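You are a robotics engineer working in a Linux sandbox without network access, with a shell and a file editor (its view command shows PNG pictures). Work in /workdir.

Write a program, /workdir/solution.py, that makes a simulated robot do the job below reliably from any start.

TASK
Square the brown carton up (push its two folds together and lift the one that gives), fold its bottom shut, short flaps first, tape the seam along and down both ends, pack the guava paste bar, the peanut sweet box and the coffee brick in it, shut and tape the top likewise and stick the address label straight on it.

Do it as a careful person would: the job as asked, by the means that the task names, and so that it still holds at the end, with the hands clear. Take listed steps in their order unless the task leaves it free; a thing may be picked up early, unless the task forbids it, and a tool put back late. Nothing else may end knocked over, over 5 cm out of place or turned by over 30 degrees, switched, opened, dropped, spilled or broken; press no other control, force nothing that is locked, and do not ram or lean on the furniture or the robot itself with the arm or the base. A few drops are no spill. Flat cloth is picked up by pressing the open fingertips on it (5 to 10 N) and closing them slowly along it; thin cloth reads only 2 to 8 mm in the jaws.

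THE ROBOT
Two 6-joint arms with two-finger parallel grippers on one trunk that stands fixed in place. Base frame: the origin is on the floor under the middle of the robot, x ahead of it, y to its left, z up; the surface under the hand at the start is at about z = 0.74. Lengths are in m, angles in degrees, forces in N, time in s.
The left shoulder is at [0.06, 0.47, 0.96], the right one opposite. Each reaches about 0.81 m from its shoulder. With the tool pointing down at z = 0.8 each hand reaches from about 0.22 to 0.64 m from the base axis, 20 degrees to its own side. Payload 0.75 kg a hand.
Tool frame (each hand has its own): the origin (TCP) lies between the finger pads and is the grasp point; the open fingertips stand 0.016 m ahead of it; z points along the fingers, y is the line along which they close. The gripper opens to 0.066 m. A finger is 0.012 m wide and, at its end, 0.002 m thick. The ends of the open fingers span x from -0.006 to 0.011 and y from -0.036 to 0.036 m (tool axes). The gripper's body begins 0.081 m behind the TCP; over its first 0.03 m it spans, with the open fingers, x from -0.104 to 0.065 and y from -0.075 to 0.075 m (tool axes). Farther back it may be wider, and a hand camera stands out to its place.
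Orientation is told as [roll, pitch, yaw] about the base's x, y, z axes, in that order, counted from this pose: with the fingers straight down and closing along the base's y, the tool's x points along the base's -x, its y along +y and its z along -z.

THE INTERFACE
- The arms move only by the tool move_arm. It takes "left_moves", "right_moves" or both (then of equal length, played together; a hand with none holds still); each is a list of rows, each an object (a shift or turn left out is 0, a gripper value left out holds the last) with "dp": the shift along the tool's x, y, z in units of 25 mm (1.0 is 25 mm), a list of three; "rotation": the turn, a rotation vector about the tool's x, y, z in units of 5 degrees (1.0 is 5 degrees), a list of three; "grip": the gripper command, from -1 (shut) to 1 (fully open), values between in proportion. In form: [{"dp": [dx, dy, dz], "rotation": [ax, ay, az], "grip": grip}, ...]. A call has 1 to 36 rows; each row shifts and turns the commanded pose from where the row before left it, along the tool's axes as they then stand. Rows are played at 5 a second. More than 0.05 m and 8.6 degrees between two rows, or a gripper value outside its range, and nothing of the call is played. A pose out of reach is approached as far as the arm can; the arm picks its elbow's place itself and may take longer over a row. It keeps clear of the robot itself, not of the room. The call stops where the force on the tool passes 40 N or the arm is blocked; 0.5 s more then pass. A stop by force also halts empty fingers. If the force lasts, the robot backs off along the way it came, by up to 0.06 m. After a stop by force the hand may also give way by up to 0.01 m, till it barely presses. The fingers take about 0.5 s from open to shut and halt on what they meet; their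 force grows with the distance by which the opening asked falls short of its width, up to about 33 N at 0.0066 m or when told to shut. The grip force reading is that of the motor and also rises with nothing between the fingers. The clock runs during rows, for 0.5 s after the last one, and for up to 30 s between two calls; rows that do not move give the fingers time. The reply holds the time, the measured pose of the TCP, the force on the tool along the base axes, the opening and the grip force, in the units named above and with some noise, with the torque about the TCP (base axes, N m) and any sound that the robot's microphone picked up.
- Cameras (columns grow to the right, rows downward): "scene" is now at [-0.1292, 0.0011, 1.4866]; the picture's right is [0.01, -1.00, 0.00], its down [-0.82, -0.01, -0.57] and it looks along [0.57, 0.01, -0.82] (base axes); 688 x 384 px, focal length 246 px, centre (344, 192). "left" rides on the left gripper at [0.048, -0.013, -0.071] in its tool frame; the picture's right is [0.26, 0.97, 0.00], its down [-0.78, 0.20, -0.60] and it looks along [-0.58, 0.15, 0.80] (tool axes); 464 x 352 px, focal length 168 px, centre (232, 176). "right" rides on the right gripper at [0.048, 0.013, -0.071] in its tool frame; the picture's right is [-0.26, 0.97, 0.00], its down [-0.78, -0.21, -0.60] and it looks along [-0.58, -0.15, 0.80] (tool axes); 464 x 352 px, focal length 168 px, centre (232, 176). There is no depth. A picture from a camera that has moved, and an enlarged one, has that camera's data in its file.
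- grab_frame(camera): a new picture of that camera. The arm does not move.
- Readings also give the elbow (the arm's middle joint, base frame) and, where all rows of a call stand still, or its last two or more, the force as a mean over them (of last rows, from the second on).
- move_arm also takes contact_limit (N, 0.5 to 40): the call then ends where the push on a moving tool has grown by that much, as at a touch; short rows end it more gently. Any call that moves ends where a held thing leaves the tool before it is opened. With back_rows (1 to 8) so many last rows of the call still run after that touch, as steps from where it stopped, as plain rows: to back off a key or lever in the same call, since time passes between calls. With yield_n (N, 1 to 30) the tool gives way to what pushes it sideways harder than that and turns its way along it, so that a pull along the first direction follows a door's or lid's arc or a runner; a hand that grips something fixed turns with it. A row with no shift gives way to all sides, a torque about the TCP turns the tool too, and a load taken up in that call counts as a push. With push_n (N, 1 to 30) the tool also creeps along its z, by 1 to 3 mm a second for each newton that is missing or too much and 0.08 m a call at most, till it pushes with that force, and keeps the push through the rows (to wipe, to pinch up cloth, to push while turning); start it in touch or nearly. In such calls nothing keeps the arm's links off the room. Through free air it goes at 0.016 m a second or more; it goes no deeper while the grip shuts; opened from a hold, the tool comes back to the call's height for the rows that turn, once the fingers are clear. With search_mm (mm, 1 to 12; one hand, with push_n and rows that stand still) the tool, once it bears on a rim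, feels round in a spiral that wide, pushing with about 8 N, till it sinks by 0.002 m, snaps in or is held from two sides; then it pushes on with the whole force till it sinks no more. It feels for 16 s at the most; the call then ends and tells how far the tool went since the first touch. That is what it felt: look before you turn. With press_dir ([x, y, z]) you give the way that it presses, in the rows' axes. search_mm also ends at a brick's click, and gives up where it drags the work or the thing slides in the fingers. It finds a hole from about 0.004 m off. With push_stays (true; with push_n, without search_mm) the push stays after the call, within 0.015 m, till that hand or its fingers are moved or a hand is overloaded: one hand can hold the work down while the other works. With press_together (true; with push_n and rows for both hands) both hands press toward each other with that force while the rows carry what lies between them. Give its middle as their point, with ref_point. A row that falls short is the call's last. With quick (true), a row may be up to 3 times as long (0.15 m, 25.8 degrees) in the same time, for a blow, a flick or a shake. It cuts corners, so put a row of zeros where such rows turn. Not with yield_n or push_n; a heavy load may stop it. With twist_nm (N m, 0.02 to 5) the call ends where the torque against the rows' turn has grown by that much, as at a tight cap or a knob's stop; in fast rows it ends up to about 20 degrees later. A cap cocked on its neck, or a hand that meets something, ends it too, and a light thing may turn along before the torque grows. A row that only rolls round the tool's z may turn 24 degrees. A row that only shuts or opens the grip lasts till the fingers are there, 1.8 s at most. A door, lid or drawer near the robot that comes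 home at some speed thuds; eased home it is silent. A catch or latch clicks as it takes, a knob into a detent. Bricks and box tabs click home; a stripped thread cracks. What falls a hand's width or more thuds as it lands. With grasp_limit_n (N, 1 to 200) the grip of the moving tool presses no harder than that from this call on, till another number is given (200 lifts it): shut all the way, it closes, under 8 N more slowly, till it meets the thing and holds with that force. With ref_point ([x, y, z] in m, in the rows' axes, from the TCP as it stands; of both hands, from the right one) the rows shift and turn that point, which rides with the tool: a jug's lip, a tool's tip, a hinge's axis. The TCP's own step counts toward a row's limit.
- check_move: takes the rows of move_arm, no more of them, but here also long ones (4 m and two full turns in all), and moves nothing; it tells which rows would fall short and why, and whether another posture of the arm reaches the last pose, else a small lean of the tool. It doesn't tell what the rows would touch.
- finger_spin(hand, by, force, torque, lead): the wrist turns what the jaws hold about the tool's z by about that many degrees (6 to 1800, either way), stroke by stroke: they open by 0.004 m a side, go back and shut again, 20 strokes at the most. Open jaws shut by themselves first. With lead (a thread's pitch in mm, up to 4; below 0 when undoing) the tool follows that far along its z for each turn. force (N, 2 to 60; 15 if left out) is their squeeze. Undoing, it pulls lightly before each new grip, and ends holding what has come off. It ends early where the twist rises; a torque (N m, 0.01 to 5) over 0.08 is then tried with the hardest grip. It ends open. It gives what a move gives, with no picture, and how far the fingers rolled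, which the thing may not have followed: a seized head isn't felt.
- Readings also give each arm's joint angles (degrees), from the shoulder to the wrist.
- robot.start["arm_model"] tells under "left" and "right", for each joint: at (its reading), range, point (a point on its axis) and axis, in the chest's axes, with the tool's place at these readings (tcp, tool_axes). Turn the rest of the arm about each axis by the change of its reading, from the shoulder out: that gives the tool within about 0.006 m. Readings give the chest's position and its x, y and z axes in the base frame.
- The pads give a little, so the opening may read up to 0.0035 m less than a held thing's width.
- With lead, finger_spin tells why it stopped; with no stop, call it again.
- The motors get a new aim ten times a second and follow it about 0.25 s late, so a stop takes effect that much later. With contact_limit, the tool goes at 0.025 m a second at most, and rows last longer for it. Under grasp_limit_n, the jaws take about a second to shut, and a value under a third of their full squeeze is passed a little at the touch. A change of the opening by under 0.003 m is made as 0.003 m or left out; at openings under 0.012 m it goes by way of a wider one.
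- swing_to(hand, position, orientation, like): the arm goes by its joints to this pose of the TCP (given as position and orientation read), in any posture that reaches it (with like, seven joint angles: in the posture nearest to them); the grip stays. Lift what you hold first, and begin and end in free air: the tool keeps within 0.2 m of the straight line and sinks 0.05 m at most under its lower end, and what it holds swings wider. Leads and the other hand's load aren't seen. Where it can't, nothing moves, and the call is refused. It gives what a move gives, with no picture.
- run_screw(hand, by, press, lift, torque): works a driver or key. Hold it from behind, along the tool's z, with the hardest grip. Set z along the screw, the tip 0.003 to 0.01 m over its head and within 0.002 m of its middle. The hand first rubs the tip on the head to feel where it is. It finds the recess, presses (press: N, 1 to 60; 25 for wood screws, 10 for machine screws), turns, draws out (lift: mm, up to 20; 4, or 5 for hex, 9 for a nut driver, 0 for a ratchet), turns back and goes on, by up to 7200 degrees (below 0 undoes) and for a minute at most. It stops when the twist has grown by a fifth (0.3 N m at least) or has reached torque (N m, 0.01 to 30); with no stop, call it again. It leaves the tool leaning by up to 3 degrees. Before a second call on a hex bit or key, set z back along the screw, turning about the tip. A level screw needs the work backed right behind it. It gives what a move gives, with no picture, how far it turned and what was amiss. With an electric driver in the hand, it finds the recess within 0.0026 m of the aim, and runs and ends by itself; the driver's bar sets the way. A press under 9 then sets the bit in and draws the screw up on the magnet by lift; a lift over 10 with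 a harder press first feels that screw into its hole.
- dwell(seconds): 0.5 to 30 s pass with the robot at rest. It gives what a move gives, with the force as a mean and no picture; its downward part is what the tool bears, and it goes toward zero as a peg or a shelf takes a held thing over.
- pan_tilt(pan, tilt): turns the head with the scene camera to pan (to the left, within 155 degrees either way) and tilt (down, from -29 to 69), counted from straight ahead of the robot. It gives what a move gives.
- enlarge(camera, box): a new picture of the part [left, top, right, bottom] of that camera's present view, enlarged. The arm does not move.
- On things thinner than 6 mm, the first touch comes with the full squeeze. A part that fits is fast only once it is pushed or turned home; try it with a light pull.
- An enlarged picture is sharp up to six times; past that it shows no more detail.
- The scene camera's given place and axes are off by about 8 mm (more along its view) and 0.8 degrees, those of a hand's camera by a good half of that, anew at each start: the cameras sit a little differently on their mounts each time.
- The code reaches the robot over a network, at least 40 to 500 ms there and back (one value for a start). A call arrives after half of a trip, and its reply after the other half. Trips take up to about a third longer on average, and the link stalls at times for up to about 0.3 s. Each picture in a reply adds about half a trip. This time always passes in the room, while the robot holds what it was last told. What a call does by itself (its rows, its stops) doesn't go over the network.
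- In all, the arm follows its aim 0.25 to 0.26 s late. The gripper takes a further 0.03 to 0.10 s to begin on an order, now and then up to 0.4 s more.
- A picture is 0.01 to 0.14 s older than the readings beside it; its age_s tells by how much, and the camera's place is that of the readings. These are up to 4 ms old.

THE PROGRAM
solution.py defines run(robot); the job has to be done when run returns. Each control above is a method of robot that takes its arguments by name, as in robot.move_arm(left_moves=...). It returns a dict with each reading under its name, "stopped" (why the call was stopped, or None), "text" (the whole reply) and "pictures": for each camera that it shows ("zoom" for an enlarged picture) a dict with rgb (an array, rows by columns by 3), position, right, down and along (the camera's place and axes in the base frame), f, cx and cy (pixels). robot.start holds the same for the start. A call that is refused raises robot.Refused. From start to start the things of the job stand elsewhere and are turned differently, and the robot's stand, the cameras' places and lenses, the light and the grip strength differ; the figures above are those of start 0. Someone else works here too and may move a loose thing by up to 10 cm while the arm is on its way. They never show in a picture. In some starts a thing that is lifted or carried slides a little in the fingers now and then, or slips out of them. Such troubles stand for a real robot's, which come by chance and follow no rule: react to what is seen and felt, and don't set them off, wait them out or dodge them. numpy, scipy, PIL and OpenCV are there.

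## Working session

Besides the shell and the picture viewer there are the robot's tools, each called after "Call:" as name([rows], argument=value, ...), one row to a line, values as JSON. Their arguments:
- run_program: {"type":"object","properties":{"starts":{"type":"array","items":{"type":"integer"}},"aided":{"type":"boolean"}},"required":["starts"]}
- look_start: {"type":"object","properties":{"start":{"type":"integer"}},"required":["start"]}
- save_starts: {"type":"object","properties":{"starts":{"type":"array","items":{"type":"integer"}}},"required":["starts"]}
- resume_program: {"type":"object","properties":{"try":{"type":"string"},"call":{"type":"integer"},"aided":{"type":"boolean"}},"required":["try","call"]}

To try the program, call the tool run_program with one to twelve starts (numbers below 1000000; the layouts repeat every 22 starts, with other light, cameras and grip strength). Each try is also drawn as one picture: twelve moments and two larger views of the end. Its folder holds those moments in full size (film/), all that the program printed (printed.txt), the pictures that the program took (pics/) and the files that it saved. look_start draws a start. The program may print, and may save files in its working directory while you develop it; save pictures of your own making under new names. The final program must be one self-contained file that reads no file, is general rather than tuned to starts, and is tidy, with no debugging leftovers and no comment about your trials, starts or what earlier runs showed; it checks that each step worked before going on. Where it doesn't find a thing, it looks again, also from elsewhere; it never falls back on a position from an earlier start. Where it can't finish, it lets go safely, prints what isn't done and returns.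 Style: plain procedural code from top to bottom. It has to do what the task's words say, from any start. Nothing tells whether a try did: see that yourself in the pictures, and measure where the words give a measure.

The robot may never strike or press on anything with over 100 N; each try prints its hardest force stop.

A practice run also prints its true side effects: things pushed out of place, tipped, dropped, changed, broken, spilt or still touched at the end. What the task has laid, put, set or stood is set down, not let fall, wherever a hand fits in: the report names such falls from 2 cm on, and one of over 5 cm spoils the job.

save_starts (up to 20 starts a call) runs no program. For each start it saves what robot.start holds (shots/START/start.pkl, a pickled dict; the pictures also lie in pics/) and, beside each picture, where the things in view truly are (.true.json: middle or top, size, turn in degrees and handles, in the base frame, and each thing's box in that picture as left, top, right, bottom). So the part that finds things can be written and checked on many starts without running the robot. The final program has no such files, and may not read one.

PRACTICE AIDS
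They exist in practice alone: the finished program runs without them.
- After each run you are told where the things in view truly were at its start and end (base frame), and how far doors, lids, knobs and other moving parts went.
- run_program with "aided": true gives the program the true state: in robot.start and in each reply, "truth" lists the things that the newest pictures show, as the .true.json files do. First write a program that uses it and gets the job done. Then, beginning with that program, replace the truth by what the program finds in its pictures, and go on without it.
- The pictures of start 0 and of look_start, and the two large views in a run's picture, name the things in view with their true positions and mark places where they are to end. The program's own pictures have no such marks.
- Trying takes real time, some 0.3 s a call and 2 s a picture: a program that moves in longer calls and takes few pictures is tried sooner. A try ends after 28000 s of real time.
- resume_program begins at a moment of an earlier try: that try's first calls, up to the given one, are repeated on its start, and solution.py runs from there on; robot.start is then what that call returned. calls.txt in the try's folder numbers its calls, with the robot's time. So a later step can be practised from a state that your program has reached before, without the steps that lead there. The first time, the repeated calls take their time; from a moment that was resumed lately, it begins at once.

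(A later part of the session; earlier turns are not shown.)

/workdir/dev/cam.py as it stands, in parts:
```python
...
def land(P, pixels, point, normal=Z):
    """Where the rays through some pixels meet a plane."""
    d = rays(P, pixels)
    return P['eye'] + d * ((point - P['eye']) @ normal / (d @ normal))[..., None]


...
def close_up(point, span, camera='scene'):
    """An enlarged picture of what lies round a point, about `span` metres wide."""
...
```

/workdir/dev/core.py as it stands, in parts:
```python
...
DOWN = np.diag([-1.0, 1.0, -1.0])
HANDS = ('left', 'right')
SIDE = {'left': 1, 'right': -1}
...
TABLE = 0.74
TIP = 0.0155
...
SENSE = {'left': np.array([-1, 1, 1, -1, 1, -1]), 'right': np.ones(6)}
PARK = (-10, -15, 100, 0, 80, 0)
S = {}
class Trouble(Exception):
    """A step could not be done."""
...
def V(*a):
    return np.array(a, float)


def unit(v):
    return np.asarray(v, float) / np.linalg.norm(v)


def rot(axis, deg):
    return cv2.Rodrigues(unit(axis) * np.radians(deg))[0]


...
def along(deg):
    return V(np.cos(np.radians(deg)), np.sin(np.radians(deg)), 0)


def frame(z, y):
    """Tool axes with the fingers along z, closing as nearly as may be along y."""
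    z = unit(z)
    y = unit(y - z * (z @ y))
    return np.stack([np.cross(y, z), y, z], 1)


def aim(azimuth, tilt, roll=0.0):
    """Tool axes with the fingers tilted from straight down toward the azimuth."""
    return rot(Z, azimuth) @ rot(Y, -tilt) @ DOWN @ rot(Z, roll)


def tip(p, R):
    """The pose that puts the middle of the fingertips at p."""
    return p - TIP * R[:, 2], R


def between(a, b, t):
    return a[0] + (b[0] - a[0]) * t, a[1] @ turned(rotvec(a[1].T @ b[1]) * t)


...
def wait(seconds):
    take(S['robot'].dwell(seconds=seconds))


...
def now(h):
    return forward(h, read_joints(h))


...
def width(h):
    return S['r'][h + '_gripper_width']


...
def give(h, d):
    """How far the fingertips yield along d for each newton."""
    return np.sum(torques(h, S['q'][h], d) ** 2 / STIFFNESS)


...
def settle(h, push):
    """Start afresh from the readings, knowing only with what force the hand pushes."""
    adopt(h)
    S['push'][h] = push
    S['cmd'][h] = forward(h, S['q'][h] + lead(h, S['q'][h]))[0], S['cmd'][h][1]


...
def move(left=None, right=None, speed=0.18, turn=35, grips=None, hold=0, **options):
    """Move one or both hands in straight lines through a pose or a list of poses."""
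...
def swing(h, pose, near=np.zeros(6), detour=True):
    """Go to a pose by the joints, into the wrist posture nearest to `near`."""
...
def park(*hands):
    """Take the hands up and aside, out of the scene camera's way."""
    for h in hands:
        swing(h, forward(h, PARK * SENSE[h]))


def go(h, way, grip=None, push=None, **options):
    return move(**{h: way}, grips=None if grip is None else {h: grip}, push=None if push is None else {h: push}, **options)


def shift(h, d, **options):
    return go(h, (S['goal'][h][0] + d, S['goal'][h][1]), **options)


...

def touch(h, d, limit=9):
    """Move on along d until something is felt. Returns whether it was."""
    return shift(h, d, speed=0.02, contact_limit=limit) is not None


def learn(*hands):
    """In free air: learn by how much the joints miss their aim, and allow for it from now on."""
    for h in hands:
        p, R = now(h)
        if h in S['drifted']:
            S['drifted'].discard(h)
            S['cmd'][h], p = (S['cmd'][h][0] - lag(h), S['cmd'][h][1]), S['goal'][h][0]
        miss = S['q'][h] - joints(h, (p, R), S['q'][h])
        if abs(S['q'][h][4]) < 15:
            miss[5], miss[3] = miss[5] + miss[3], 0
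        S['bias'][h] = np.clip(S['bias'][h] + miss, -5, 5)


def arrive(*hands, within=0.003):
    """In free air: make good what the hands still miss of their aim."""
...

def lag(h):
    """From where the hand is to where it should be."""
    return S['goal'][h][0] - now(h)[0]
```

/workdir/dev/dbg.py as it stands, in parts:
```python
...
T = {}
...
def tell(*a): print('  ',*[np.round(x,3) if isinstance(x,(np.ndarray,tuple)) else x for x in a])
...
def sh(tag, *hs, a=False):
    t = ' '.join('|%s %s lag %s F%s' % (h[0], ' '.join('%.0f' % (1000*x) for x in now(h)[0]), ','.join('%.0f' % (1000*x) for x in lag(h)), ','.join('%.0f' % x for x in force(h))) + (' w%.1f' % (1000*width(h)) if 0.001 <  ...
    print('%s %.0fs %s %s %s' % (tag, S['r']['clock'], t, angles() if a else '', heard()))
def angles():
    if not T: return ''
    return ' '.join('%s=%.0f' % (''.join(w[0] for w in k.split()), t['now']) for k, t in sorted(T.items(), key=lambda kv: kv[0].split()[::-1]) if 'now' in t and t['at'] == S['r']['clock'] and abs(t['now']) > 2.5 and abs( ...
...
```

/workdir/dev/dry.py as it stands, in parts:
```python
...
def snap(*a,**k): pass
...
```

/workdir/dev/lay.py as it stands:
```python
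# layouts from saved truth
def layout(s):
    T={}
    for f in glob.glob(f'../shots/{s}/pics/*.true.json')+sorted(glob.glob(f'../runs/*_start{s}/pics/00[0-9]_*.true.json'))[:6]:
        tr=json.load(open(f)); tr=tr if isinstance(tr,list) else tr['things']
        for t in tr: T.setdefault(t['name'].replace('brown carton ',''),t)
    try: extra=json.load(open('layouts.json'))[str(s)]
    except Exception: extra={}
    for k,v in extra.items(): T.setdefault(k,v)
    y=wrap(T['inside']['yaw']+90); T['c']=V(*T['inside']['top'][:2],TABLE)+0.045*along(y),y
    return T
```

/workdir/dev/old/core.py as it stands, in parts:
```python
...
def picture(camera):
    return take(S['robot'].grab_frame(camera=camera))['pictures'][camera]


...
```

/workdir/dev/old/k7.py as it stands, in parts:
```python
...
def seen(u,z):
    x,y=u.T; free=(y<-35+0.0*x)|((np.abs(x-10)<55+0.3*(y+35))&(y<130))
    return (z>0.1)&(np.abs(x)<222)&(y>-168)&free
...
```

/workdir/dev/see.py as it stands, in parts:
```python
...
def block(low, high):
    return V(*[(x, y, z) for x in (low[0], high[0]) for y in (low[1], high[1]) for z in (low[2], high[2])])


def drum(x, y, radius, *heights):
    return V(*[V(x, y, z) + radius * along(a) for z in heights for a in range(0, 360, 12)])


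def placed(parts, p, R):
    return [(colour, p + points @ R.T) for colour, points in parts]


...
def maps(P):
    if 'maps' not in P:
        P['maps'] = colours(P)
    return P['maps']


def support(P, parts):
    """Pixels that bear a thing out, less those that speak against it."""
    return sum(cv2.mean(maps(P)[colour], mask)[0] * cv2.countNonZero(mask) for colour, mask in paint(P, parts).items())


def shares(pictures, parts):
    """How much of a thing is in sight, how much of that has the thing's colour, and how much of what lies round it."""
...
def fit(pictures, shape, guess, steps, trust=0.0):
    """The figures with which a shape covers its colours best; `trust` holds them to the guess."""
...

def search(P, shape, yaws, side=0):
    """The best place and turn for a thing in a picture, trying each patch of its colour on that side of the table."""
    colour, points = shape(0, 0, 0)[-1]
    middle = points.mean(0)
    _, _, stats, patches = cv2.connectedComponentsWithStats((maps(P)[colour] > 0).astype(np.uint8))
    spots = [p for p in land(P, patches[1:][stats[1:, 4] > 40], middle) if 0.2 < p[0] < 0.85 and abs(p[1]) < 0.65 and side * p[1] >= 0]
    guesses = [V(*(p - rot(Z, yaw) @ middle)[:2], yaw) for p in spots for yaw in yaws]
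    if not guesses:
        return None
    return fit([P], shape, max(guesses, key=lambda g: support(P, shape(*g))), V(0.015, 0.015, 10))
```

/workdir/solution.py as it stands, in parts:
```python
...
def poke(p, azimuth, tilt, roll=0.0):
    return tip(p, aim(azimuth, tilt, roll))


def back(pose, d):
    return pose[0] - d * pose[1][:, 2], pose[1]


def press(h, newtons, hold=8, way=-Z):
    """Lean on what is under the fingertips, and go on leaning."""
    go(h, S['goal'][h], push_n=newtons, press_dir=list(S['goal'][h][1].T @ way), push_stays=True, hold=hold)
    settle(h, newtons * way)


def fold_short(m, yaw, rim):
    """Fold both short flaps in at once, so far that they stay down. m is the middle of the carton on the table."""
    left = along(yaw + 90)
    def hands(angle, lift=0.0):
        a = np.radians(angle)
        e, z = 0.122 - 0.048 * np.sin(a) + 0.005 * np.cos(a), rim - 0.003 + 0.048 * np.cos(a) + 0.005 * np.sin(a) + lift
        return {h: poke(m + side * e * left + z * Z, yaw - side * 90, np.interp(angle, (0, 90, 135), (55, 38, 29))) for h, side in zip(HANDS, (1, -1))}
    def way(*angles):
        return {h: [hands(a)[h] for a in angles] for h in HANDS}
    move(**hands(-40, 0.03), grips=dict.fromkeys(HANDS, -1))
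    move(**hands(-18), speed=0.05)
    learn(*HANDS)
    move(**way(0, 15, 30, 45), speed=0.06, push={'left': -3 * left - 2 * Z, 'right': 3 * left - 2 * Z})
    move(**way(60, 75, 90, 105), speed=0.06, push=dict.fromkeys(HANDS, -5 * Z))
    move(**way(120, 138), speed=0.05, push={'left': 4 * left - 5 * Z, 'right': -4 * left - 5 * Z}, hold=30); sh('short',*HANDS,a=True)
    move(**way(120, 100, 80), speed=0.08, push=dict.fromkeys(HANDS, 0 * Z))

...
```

```bash
cd /workdir/dev
cp sq.py turn.py flap.py flip.py pack.py tape.py things.py old/ 2>/dev/null; python3 - <<'EOF'
s=open('see.py').read()
i=s.index("def search")
s=s[:i]+'''def search(P, shape, turns, side):
    """The best of these turns and the best place for a thing, trying each patch of its colour on that side of the table."""
    colour = shape(0, 0, *turns[0])[-1][0]
    _, _, stats, patches = cv2.connectedComponentsWithStats((maps(P)[colour] > 0).astype(np.uint8))
    guesses = []
    for turn in turns:
        middle = shape(0, 0, *turn)[-1][1].mean(0)
        guesses += [V(*(p - middle)[:2], *turn) for p in land(P, patches[1:][stats[1:, 4] > 40], middle)
                    if 0.2 < p[0] < 0.85 and abs(p[1]) < 0.65 and side * p[1] >= 0]
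    return guesses and [max(guesses, key=lambda g: support(P, shape(*g)))]
'''
open('see.py','w').write(s)
EOF
cat > things.py <<'EOF'


# ---------------------------------------------------------------- the things' shapes

GOODS = {'guava paste bar': ('red', V(0.11, 0.055, 0.038), 3.0), 'peanut sweet box': ('orange', V(0.125, 0.056, 0.038), 1.6),
         'coffee brick': ('green', V(0.13, 0.057, 0.042), 2.0)}
GUN = [('orange', drum(0.0355, 0.011, 0.052, 0.025)), ('red', drum(0.0355, 0.011, 0.036, 0.026)),
       ('red', block((-0.153, -0.0268, -0.014), (-0.025, -0.0078, 0.014)))]
LABEL = [('white', block((-0.057, -0.038, 0), (0.057, 0.038, 0)))]
INVERTED, UPRIGHT, GUN_LEVEL, FEEDER = 0.187, 0.1025, 0.769, 0.815


def flat_on(parts, z):
    """A shape for fit(): the parts, lying level at the height z."""
    return lambda x, y, yaw: placed(parts, V(x, y, z), rot(Z, yaw))


def ware(name):
    colour, size, _ = GOODS[name]
    return flat_on([(colour, block(-size / 2, size / 2))], TABLE + size[2] / 2)


def tube(x, y, yaw, angle=2):
    """The carton lying on its front wall, whose middle is at x, y, with the side walls raised by the angle."""
    up = 0.17 * rot(X, -angle) @ -Y
    ring = [V(0, e, z) + k * up for e in (-0.1225, 0.1225) for k in (0, 1) for z in (0.001, 0.007)]
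    return placed([('brown', V(*[p + u * X for p in ring for u in (-0.135, 0.135)]))], V(x, y, TABLE), rot(Z, yaw))


def carton(rim, short, near, far):
    """The standing carton, with its short flaps and its near and far long flap bent in by these angles."""
    parts = []
    for s, long in ((-1, near), (1, far)):
        parts.append(block((-0.082, -0.002, 0), (0.082, 0.002, 0.085)) @ rot(X, s * short).T + V(0, s * 0.1215, rim - 0.003))
        parts.append(block((-0.002, -0.118, 0), (0.002, 0.118, 0.085)) @ rot(Y, -s * long).T + V(s * 0.0865, 0, rim))
    parts.append(block((-0.0885, -0.1235, 0), (0.0885, 0.1235, rim)))
    return flat_on([('brown', points) for points in parts], TABLE)


def confirm(shape, guess, span, camera='scene'):
    """The figures of a thing that should be near the guess, from an enlarged picture; None if it isn't there."""
    P = close_up(shape(*guess)[-1][1].mean(0), span, camera)
    x = fit([P], shape, guess, V(0.008, 0.008, 4, 8)[:len(guess)])
    visible, coloured, spilt = shares([P], shape(*x)); seen(P, shape, guess, x, camera, visible, coloured, spilt)
    return x if visible > 0.4 and coloured > 0.85 else None


def find(what, shape, turns, side, span):
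    """Look for a thing on the table: with the head, and failing that with the hands from several places."""
    spots = [(x, s * y) for x, y in ((0.36, 0.35), (0.46, 0.45), (0.34, 0.2), (0.3, 0.55)) for s in ([side] if side else (1, -1))]
    for spot in [None, None] + spots:
        camera = 'scene'
        if spot:
            camera = HANDS[spot[1] < 0]
            swing(camera, (V(*spot, 1.08), DOWN))
            wait(0.5)
        for guess in search(picture(camera), shape, [np.atleast_1d(turn) for turn in turns], side):
            x = confirm(shape, guess, span, camera)
            x = x if x is None else confirm(shape, x, span, camera)
            if x is not None:
                return x
        withdraw()
    raise Trouble('the %s is nowhere to be seen' % what)


def find_ware(name):
    return find(name, ware(name), range(0, 180, 15), 1, 0.4)


def find_gun():
    return find('tape gun', flat_on(GUN, GUN_LEVEL), range(-180, 180, 10), -1, 0.7)


def find_carton(*state):
    """The middle and turn of the standing carton. Its state is the height of its rim and the angles of its flaps."""
    shape = carton(*state)
    x = confirm(shape, S['carton'], 0.8)
    S['carton'] = x = find('carton', shape, S['carton'][2] + np.arange(-45, 46, 15), 0, 0.8) if x is None else x
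    return V(*x[:2], TABLE), x[2]


def stays(shape, x, span, camera='scene'):
    """Make sure, with the hands close to a thing, that it has not been moved. Returns where it is seen."""
    again = confirm(shape, x, span, camera)
    if again is None or np.linalg.norm((again - x)[:2]) > 0.015 or abs(again[2] - x[2]) > 6:
        raise Trouble('something was moved while the hand was on its way')
    return again
EOF
python3 - <<'EOF'
s=open('/workdir/dev/core.py').read()
s=s.replace('''def go(h, way,''','''def back(pose, d):
    return pose[0] - d * pose[1][:, 2], pose[1]


def withdraw():
    """Draw the hands back and up from wherever they are, and park them."""
    for h in HANDS:
        p, R = S['goal'][h]
        if np.abs(S['q'][h] - PARK * SENSE[h]).max() > 3:
            if p[2] < 1.02:
                go(h, [back((p, R), 0.05), (p - 0.08 * R[:, 2] + min(1.02 - p[2], 0.08) * Z, R)], push=0 * Z)
            park(h)


def attempt(step, *args):
    """Do a step, beginning it again if it goes wrong."""
    for _ in range(3):
        try:
            return step(*args)
        except Trouble as trouble:
            failed(step, trouble)
            withdraw()
    return step(*args)


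def go(h, way,''')
s=s.replace('''def between(''','''def poke(p, azimuth, tilt):
    return tip(p, aim(azimuth, tilt))


def between(''')
s=s.replace('''def learn(''','''def press(h, newtons):
    """Lean on what is under the fingertips, and go on leaning."""
    go(h, S['goal'][h], push_n=newtons, press_dir=list(S['goal'][h][1].T @ -Z), push_stays=True, hold=8)
    settle(h, -newtons * Z)


def learn(''')
i=s.index("def touch("); j=s.index("def press(")
s=s[:i]+s[j:]
s=s.replace('''def lag(h):''','''def require(condition, complaint):
    if not condition:
        raise Trouble(complaint)


def lag(h):''')
open('/workdir/dev/core.py','w').write(s)
EOF
cat > sq.py <<'EOF'


# ---------------------------------------------------------------- squaring

MIDDLE = V(0.42, 0.0, TABLE)


def both(value):
    return dict.fromkeys(HANDS, value)


def outline(parts):
    """Points along the edges of a thing, as seen from above."""
    hulls = [cv2.convexHull(points[:, :2].astype('f'))[:, 0] for _, points in parts]
    return np.concatenate([np.linspace(hull, np.roll(hull, 1, 0), 1 + 48 // len(hull)).reshape(-1, 2) for hull in hulls])


def room(x, others):
    """How far other things are from the flat carton, and how far from the fingers that will square it."""
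    points = (others - x[:2]) @ rot(Z, x[2])[:2, :2]
    def gap(low, high):
        d = np.maximum(low - points, points - high)
        return (np.linalg.norm(np.maximum(d, 0), axis=1) + np.minimum(d.max(1), 0)).min()
    return gap(V(-0.135, -0.293), V(0.135, 0.123)), min(gap(V(-0.022, 0), V(0.022, 0.17)), gap(V(-0.055, -0.325), V(0.075, 0)))


def best_place(x, others):
    """The nearest place to which the flat carton can be slid so that the fingers have room and the arms reach well."""
    def merit(goal):
        brushes = min(room(x + (goal - x) * t, others)[0] for t in (0.5, 1)) - min(room(x, others)[0], 0.005)
        return (min(room(goal, others)[1], 0.008) + 2 * min(brushes, 0) - 0.001 * max(abs(goal[2]) - 10, 0)
                - 0.03 * np.linalg.norm((goal - x) * (1, 1, 0.003)) - 0.003 * np.any(goal != x))
    return max([x] + [V(a, x[1] + b, yaw) for a in np.arange(0.375, max(x[0], 0.39), 0.015)
                      for b in np.arange(-0.06, 0.061, 0.01) for yaw in (-10, -5, 0, 5, 10)], key=merit)


def slide_flat(start, goal):
    """Slide the flat carton with the fingertips on it."""
    def hands(x, z):
        return {h: poke(V(*x[:2], TABLE + z) + v * along(x[2] + 90), -SIDE[h] * 50, 20) for h, v in zip(HANDS, (0.08, -0.23))}
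    for h in HANDS:
        swing(h, hands(start, 0.15)[h])
    move(**hands(start, 0.05), grips=both(-1))
    stays(tube, start, 0.9)
    move(**hands(start, 0.028), speed=0.05)
    learn(*HANDS)
    move(**hands(start, 0.01), speed=0.04, push=both(-7 * Z), hold=2); sh('onflat',*HANDS,a=True)
    drag = {h: 2 * unit(hands(goal, 0)[h][0] - hands(start, 0)[h][0]) - 7 * Z for h in HANDS}
    move(**hands(start + 0.15 * (goal - start), 0.01), speed=0.03, push=drag)
    move(**hands(goal, 0.01), speed=0.04, hold=2); sh('slid',*HANDS,a=True)
    move(**hands(goal, 0.03), speed=0.05, push=both(0 * Z))
    move(**hands(goal, 0.15))


def stop_pose(c, yaw, tilt, out=0.0, up=0.0):
    """The left hand's shut fingers against the left fold of the lying carton."""
    u = along(yaw)
    return tip(c + (0.124 + out) * along(yaw + 90) + (0.002 + up) * Z, frame(rot(u, -tilt) @ -Z, u))


def hook_pose(c, yaw, angle, out=0.0, up=0.0):
    """The right hand's open jaws at the right fold, when that is raised by the angle."""
    u, v = along(yaw), along(yaw + 90)
    roll, tilt, lean, under = (np.interp(angle, (0, 14, 55, 90), k) for k in (
        (-75, -75, 0, 0), (20, 20, 28, 28), (-5, -5, 10, 15), (0.012, 0.012, 0.028, 0.031)))
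    R = rot(Z, yaw + roll) @ rot(X, tilt) @ DOWN @ rot(Y, -lean)
    fold = c - 0.12 * v + 0.0035 * Z + 0.17 * rot(u, -angle) @ -v
    inward = np.interp(angle, (14, 55, 65, 90, 125), (-0.005, 0.014, 0.01, -0.0035, -0.024))
    return tip(fold + (0.0035 - under + up) * Z + (inward - out) * v + 0.034 * R[:, 1], R)


def find_flat():
    """Find the flat carton, and slide it to where there is room to square it."""
    others = outline(flat_on(GUN, 0)(*find_gun()) + [part for name in GOODS for part in ware(name)(*find_ware(name))])
    for slides in range(3):
        x = find('carton', tube, range(-40, 41, 10), 0, 0.9)
        goal = best_place(x, others); tell('room', x, room(x, others), goal, room(goal, others))
        if slides == 2 or np.linalg.norm((goal - x) * (1, 1, 0.002)) < 0.008:
            return x
        slide_flat(x, goal)


def open_up(x):
    """Push the folds together and lift the right one, till the walls stand upright in the middle of the table."""
    def squeeze(f, left, right):
        return {'left': -f * along(yaw + 90) - left * Z, 'right': f * along(yaw + 90) - right * Z}
    def span():
        (p, R), (q, Q) = now('left'), now('right')
        return np.linalg.norm(p + TIP * R[:, 2] - q - Q @ V(0, -0.034, TIP))
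    start = c, yaw = V(*x[:2], TABLE), x[2]
    swing('left', stop_pose(c, yaw, 10, 0.012, 0.15))
    swing('right', hook_pose(c, yaw, 2, 0.01, 0.15))
    move(stop_pose(c, yaw, 10, 0.012, 0.07), hook_pose(c, yaw, 2, 0.01, 0.07), grips={'left': -1, 'right': 1})
    stays(tube, x, 0.9)
    move(stop_pose(c, yaw, 10, 0.012, 0.022), hook_pose(c, yaw, 2, 0.01, 0.022), speed=0.05)
    learn(*HANDS)
    move(stop_pose(c, yaw, 15, 0.012, 0.004), hook_pose(c, yaw, 2, 0.01, 0.004), speed=0.04, push_n=4, hold=5); sh('table',*HANDS); snap('table',c-0.08*Y)
    move(stop_pose(c, yaw, 27, 0, 0.004), hook_pose(c, yaw, 2, 0, 0.004), speed=0.02, push_n=4, push=squeeze(4, 0, 0), hold=2)
    move(stop_pose(c, yaw, 27, 0, 0.004), hook_pose(c, yaw, 2, 0, 0.004), push=squeeze(18, 2, 0), hold=4); sh('squeezed',*HANDS,a=True)
    flat = span()
    for angle, f, t in ((7, 18, 0), (14, 18, 0), (24, 14, 0), (36, 11, 0.1), (50, 10, 0.3), (62, 9, 0.7), (72, 8, 1)):
        c, yaw = start[0] + t * (MIDDLE - start[0]), start[1] * (1 - t)
        move(stop_pose(c, yaw, 27 + 25 * t, 0.002 * t, 0.004 + 0.008 * t), hook_pose(c, yaw, angle, 0, 0.004),
             speed=0.07, push=squeeze(f, 2 - 2 * t, 0)); tell(angle, round(1000*flat), round(1000*(flat-span())), T.get('left wall',{}).get('now'))
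        if angle == 36 and not 0.008 < flat - span() < 0.04:
            move([stop_pose(c, yaw, 27, 0, 0.004)], [hook_pose(c, yaw, a, 0, 0.004) for a in (24, 14, 4)], speed=0.07, push=squeeze(4, 0, 0))
            move(stop_pose(c, yaw, 15, 0.012, 0.01), hook_pose(c, yaw, 2, 0.01, 0.01), speed=0.04, push=both(0 * Z))
            raise Trouble('the carton does not open')
    move(stop_pose(c, yaw, 55, 0.002, 0.015), hook_pose(c, yaw, 90), speed=0.06, push=squeeze(5, 0, 2))
    go('right', S['goal']['right'], push_n=13, press_dir=list(S['goal']['right'][1].T @ -Z), hold=7); sh('press',*HANDS,a=True)
    go('left', [stop_pose(c, yaw, 50, 0.02, 0.07), stop_pose(c, yaw, 40, 0.15, 0.15)], push=0 * Z)


def overbend():
    """With the right hand on the carton's upper corner, lean the walls so far over that they spring back to square."""
    def leaning(angle, tilt=8):
        R = rot(X, tilt) @ DOWN @ rot(Y, -20)
        return tip(finger + 0.17 * (rot(X, -angle) @ -Y - Z) - 0.034 * R[:, 1], R)
    p, R = now('right')
    finger = p + R @ V(0, 0.034, TIP)
    settle('right', -13 * Z)
    go('right', [leaning(95, 18), leaning(104)], push_n=12, speed=0.04)
    settle('right', -11 * Z)
    go('right', [leaning(a) for a in (111, 118, 125, 132)], speed=0.05, push=-3 * Z, hold=30); sh('over','right',a=True)
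    go('right', [leaning(a) for a in (115, 105, 95)], speed=0.05, push=0 * Z)
    shift('right', V(0, -0.02, 0.06))
    shift('right', V(0, -0.15, 0.03))


def square():
    open_up(find_flat())
    overbend()
    x = find('carton', tube, [(yaw, angle) for yaw in (-15, 0, 15) for angle in (2, 30, 60, 90)], 0, 0.8); sh('square',a=True)
    require(75 < x[3] < 105, 'the carton does not stay square')
    return x
EOF
cat > turn.py <<'EOF'


# ---------------------------------------------------------------- standing the carton up, moving it and turning it over

def stand(x):
    """Take the lying carton between level hands and stand it on its top flaps."""
    def hands(t, gap, reach=0.1235):
        pitch, yaw = 90 * t, x[2] * (1 - t)
        a, v = np.radians(pitch), along(yaw + 90)
        middle = c + t * (MIDDLE - c) + (0.136 * np.sin(a) + 0.0885 * np.cos(a) + gap) * Z
        point, up = middle + rot(v, pitch) @ (0.04 * Z) + 0.0022 * (x[3] - 90) * v, -rot(v, pitch - 45) @ Z
        return {h: tip(point + SIDE[h] * reach * v, frame(-SIDE[h] * v, np.cross(-SIDE[h] * v, up))) for h in HANDS}
    def clamped(*way, **options):
        move(**{h: [hands(*w)[h] for w in way] for h in HANDS}, push_n=10, press_together=True,
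             push={h: -10 * SIDE[h] * along(x[2] * (1 - way[-1][0]) + 90) for h in HANDS}, **options); sh('clamp',*HANDS,a=True)
        require(0.26 < np.linalg.norm(now('left')[0] - now('right')[0]) < 0.295, 'the carton is not between the hands')
    c = V(*x[:2], TABLE)
    for h in HANDS:
        swing(h, hands(0, 0.17, 0.22)[h], V(0, 0, 0, SIDE[h] * 80, 0, 0))
    move(**hands(0, 0.03, 0.165), grips=both(0.8))
    stays(tube, x, 0.8)
    move(**hands(0, 0, 0.145), speed=0.05, hold=1)
    learn(*HANDS)
    move(**hands(0, 0, 0.128), speed=0.04, hold=1)
    clamped((0, 0), speed=0.005, hold=8)
    clamped((0, 0.025), speed=0.04)
    clamped(*[(k / 6, 0.025) for k in range(1, 7)], speed=0.06, turn=25); snap('stand')
    clamped((1, -0.002), speed=0.03, hold=2)
    for h in HANDS:
        settle(h, -10 * SIDE[h] * Y)
    move(**{h: back(now(h), 0.015) for h in HANDS}, push=both(0 * Z), speed=0.02)
    move(**hands(1, 0.1, 0.26))
    S['carton'] = V(*MIDDLE[:2], 0)
    find_carton(INVERTED, 0, 0, 0)


def carry(goal, *state):
    """Slide and turn the standing carton to the goal, with open jaws round two opposite corners."""
    def hands(t, out=0.004):
        x, y, yaw = start + t * (goal - start)
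        poses = {}
        for h, azimuth, tilt in (('left', 243 + 0.8 * yaw, 56), ('right', 63 + 0.7 * yaw, 46)):
            n, e, across = SIDE[h] * along(yaw), SIDE[h] * along(yaw + 90), along(azimuth + 90)
            corner = V(x, y, TABLE + 0.082) + (0.0885 + out) * n + (0.1235 + out) * e
            poses[h] = poke(corner - 0.033 * (abs(across @ n) * n + abs(across @ e) * e), azimuth, tilt)
        return poses
    for tries in range(3):
        find_carton(*state)
        start = S['carton']
        if np.linalg.norm((goal - start)[:2]) < 0.018 and abs(goal[2] - start[2]) < 6:
            return V(*start[:2], TABLE), start[2]
        for h, pose in hands(0, 0.01).items():
            swing(h, back(pose, 0.13))
        move(**{h: back(pose, 0.06) for h, pose in hands(0, 0.01).items()}, grips=both(1))
        stays(carton(*state), start, 0.8)
        move(**hands(0, 0.01), speed=0.05)
        learn(*HANDS)
        move(**{h: [hands(t)[h] for t in np.linspace(0, 1, 7)] for h in HANDS}, speed=0.06, hold=1)
        arrive(*HANDS); sh('carried',*HANDS,a=True)
        move(**{h: back(pose, 0.13) for h, pose in hands(1, 0.01).items()})
    raise Trouble('the carton does not go where it should')


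def flip():
    """Turn the taped carton over about its diagonal, with open jaws wedged on two opposite corners."""
    def hands(middle, height, diagonal, turn, slant, out=0.0):
        poses = {}
        for h, roll in (('left', turn - 18), ('right', 180 - turn)):
            R = aim(diagonal + 90 * (1 + SIDE[h]), 90, roll) @ rot(Y, slant * np.sign(np.cos(np.radians(roll))))
            poses[h] = tip(middle + height * Z + SIDE[h] * (0.1226 + out) * along(diagonal), R)
        return poses
    def carried(*way, **options):
        move(**{h: [hands(*w)[h] for w in way] for h in HANDS}, push={h: -8.5 * SIDE[h] * along(way[-1][2]) for h in HANDS}, **options); sh('flip',*HANDS,a=True)
        require(abs((lag('left') - lag('right')) @ along(way[-1][2])) < 0.04, 'the carton is not between the hands')
    m, yaw = carry(TAPING, INVERTED, 90, 90, 90)
    ready = hands(m, 0.105, yaw + 60, 0, 38, 0.012)
    for h, near in (('left', np.zeros(6)), ('right', V(0, 0, 0, 55, 0, 60))):
        swing(h, back(ready[h], 0.13), near)
    move(**{h: back(pose, 0.05) for h, pose in ready.items()}, grips=both(1), speed=0.1)
    stays(carton(INVERTED, 90, 90, 90), S['carton'], 0.8)
    move(**ready, speed=0.04)
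    learn(*HANDS)
    move(**hands(m, 0.105, yaw + 60, 0, 38, 0.003), speed=0.03)
    carried((m, 0.105, yaw + 60, 0, 38), hold=8); snap('caged')
    carried((m, 0.14, yaw + 60, 0, 34), speed=0.04)
    carried((MIDDLE, 0.2, 112, 0, 0), speed=0.06, turn=25)
    carried(*[(MIDDLE, 0.2, 112, a, 0) for a in range(30, 181, 30)], turn=30); snap('flipped')
    carried((MIDDLE, 0.12, 120, 180, 34), speed=0.06, turn=25)
    carried((MIDDLE, 0.08, 120, 180, 38), speed=0.03, hold=2)
    move(**hands(MIDDLE, 0.08, 120, 180, 38, 0.012), push=both(0 * Z), speed=0.01)
    withdraw()
    S['carton'] = V(*MIDDLE[:2], 0)
    find_carton(UPRIGHT, 0, 0, 0)
EOF
cat > flap.py <<'EOF'


# ---------------------------------------------------------------- flaps

SQUARE_ON, TAPING = V(0.42, 0.0, 0), V(0.41, -0.04, 63)


def fold_short(rim):
    """Fold both short flaps in at once, so far that they stay down."""
    def hands(angle, lift=0.0):
        a = np.radians(angle)
        e, z = 0.122 - 0.048 * np.sin(a) + 0.005 * np.cos(a), rim - 0.003 + 0.048 * np.cos(a) + 0.005 * np.sin(a) + lift
        return {h: poke(m + SIDE[h] * e * t + z * Z, yaw - SIDE[h] * 90, np.interp(angle, (0, 90, 135), (55, 38, 29))) for h in HANDS}
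    def way(*angles):
        return {h: [hands(a)[h] for a in angles] for h in HANDS}
    m, yaw = carry(SQUARE_ON, rim, 0, 0, 0)
    t = along(yaw + 90)
    for h, pose in hands(-40, 0.03).items():
        swing(h, back(pose, 0.08))
    move(**hands(-40, 0.03), grips=both(-1), grasp_limit_n=200)
    stays(carton(rim, 0, 0, 0), S['carton'], 0.8)
    move(**hands(-18), speed=0.05)
    learn(*HANDS)
    move(**way(0, 15, 30, 45), speed=0.06, push={h: -3 * SIDE[h] * t - 2 * Z for h in HANDS})
    move(**way(60, 75, 90, 105), speed=0.06, push=both(-5 * Z))
    move(**way(120, 138), speed=0.05, push={h: 4 * SIDE[h] * t - 5 * Z for h in HANDS}, hold=30); sh('short',*HANDS,a=True)
    folded = all(abs(lag(h)[2]) < 0.018 for h in HANDS)
    move(**way(120, 100, 80), speed=0.08, push=both(0 * Z))
    move(**{h: back(S['goal'][h], 0.13) for h in HANDS}); sh('shorts',a=True)
    require(folded, 'the short flaps do not go down')


def start_long(rim):
    """Pinch the near long flap at both ends, with the inner fingers holding the short flaps down, and bend it over them."""
    def hands(lean, inset=0.083, up=0.0):
        turn = rot(along(yaw + 90), lean)
        return {h: tip(m - 0.0867 * along(yaw) + SIDE[h] * inset * along(yaw + 90) + rim * Z + up * turn @ Z,
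                       turn @ aim(yaw - SIDE[h] * 90, 45)) for h in HANDS}
    m, yaw = carry(SQUARE_ON, rim, 80, 0, 0)
    for h, pose in hands(0, 0.19, 0.09).items():
        swing(h, pose)
    move(**hands(0, 0.15, 0.06), grips=both(0.3))
    stays(carton(rim, 80, 0, 0), S['carton'], 0.8)
    move(**hands(0, 0.092, 0.025), speed=0.06)
    learn(*HANDS)
    move(**hands(0, 0.085, 0.016), grips=both(-0.65), speed=0.03, hold=2)
    move(**hands(0, 0.083, -0.001), speed=0.03, push=both(-4 * Z))
    move(**hands(0, 0.083, -0.001), grips=both(-1), hold=3); sh('pinch',*HANDS,a=True)
    pinched = all(0.0012 < width(h) < 0.01 for h in HANDS)
    if pinched:
        move(**hands(40), turn=20)
        move(**hands(60), turn=20, push=both(0 * Z)); sh('leant',*HANDS,a=True)
        wait(5)
        move(**hands(27, 0.083, 0.003), turn=25)
    move(**hands(27 * pinched, 0.086, 0.008), grips=both(-0.2), speed=0.02, hold=3, push=both(0 * Z))
    move(**hands(27 * pinched, 0.11, 0.03), speed=0.05)
    move(**hands(27 * pinched, 0.19, 0.075), speed=0.1); sh('started',a=True)
    require(pinched, 'the long flap is not between the fingers')


def fold_long(rim):
    """Fold both long flaps in at once, pushing as hard as it takes."""
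    def normal(h, angle):
        return rot(along(yaw + 90), -SIDE[h] * angle) @ (-SIDE[h] * along(yaw))
    def hands(angle, out=0.0):
        poses = {}
        for h, azimuth in (('left', -100), ('right', 88)):
            r = np.interp(angle, (45, 90), (0.073, 0.062)) * (rot(along(yaw + 90), -SIDE[h] * angle) @ Z)
            poses[h] = poke(m + SIDE[h] * 0.087 * along(yaw) + rim * Z + r - (0.005 + out) * normal(h, angle), azimuth, 55)
        return poses
    m, yaw = carry(TAPING, rim, 84, 26, 0)
    for h, pose in hands(0, 0.05).items():
        swing(h, back(pose, 0.08))
    move(**hands(0, 0.04), grips=both(-1))
    stays(carton(rim, 84, 26, 0), S['carton'], 0.8)
    move(**hands(0, 0.015), speed=0.05)
    learn(*HANDS)
    f = 4
    for angle in (12, 22, 30, 38, 48, 60, 75, 90):
        for _ in range(4):
            move(**hands(angle), speed=0.03, hold=1, push={h: f * normal(h, angle) for h in HANDS}); (f>9 or angle==90) and sh('fold%d f%.0f'%(angle,f),*HANDS,a=True)
            short = sum(lag(h) @ normal(h, angle) for h in HANDS)
            f = np.clip(f + np.clip(short / sum(give(h, normal(h, angle)) for h in HANDS), -3, 4), 3, 20)
            if short < 0.012:
                break
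        else:
            raise Trouble('the long flaps are stuck')
    wait(6)
    move(**{h: [hands(a)[h] for a in (75, 60, 45, 30)] for h in HANDS}, speed=0.06, push=both(0 * Z))
    withdraw(); sh('longs',a=True)
EOF
```

```text
(no output)
```

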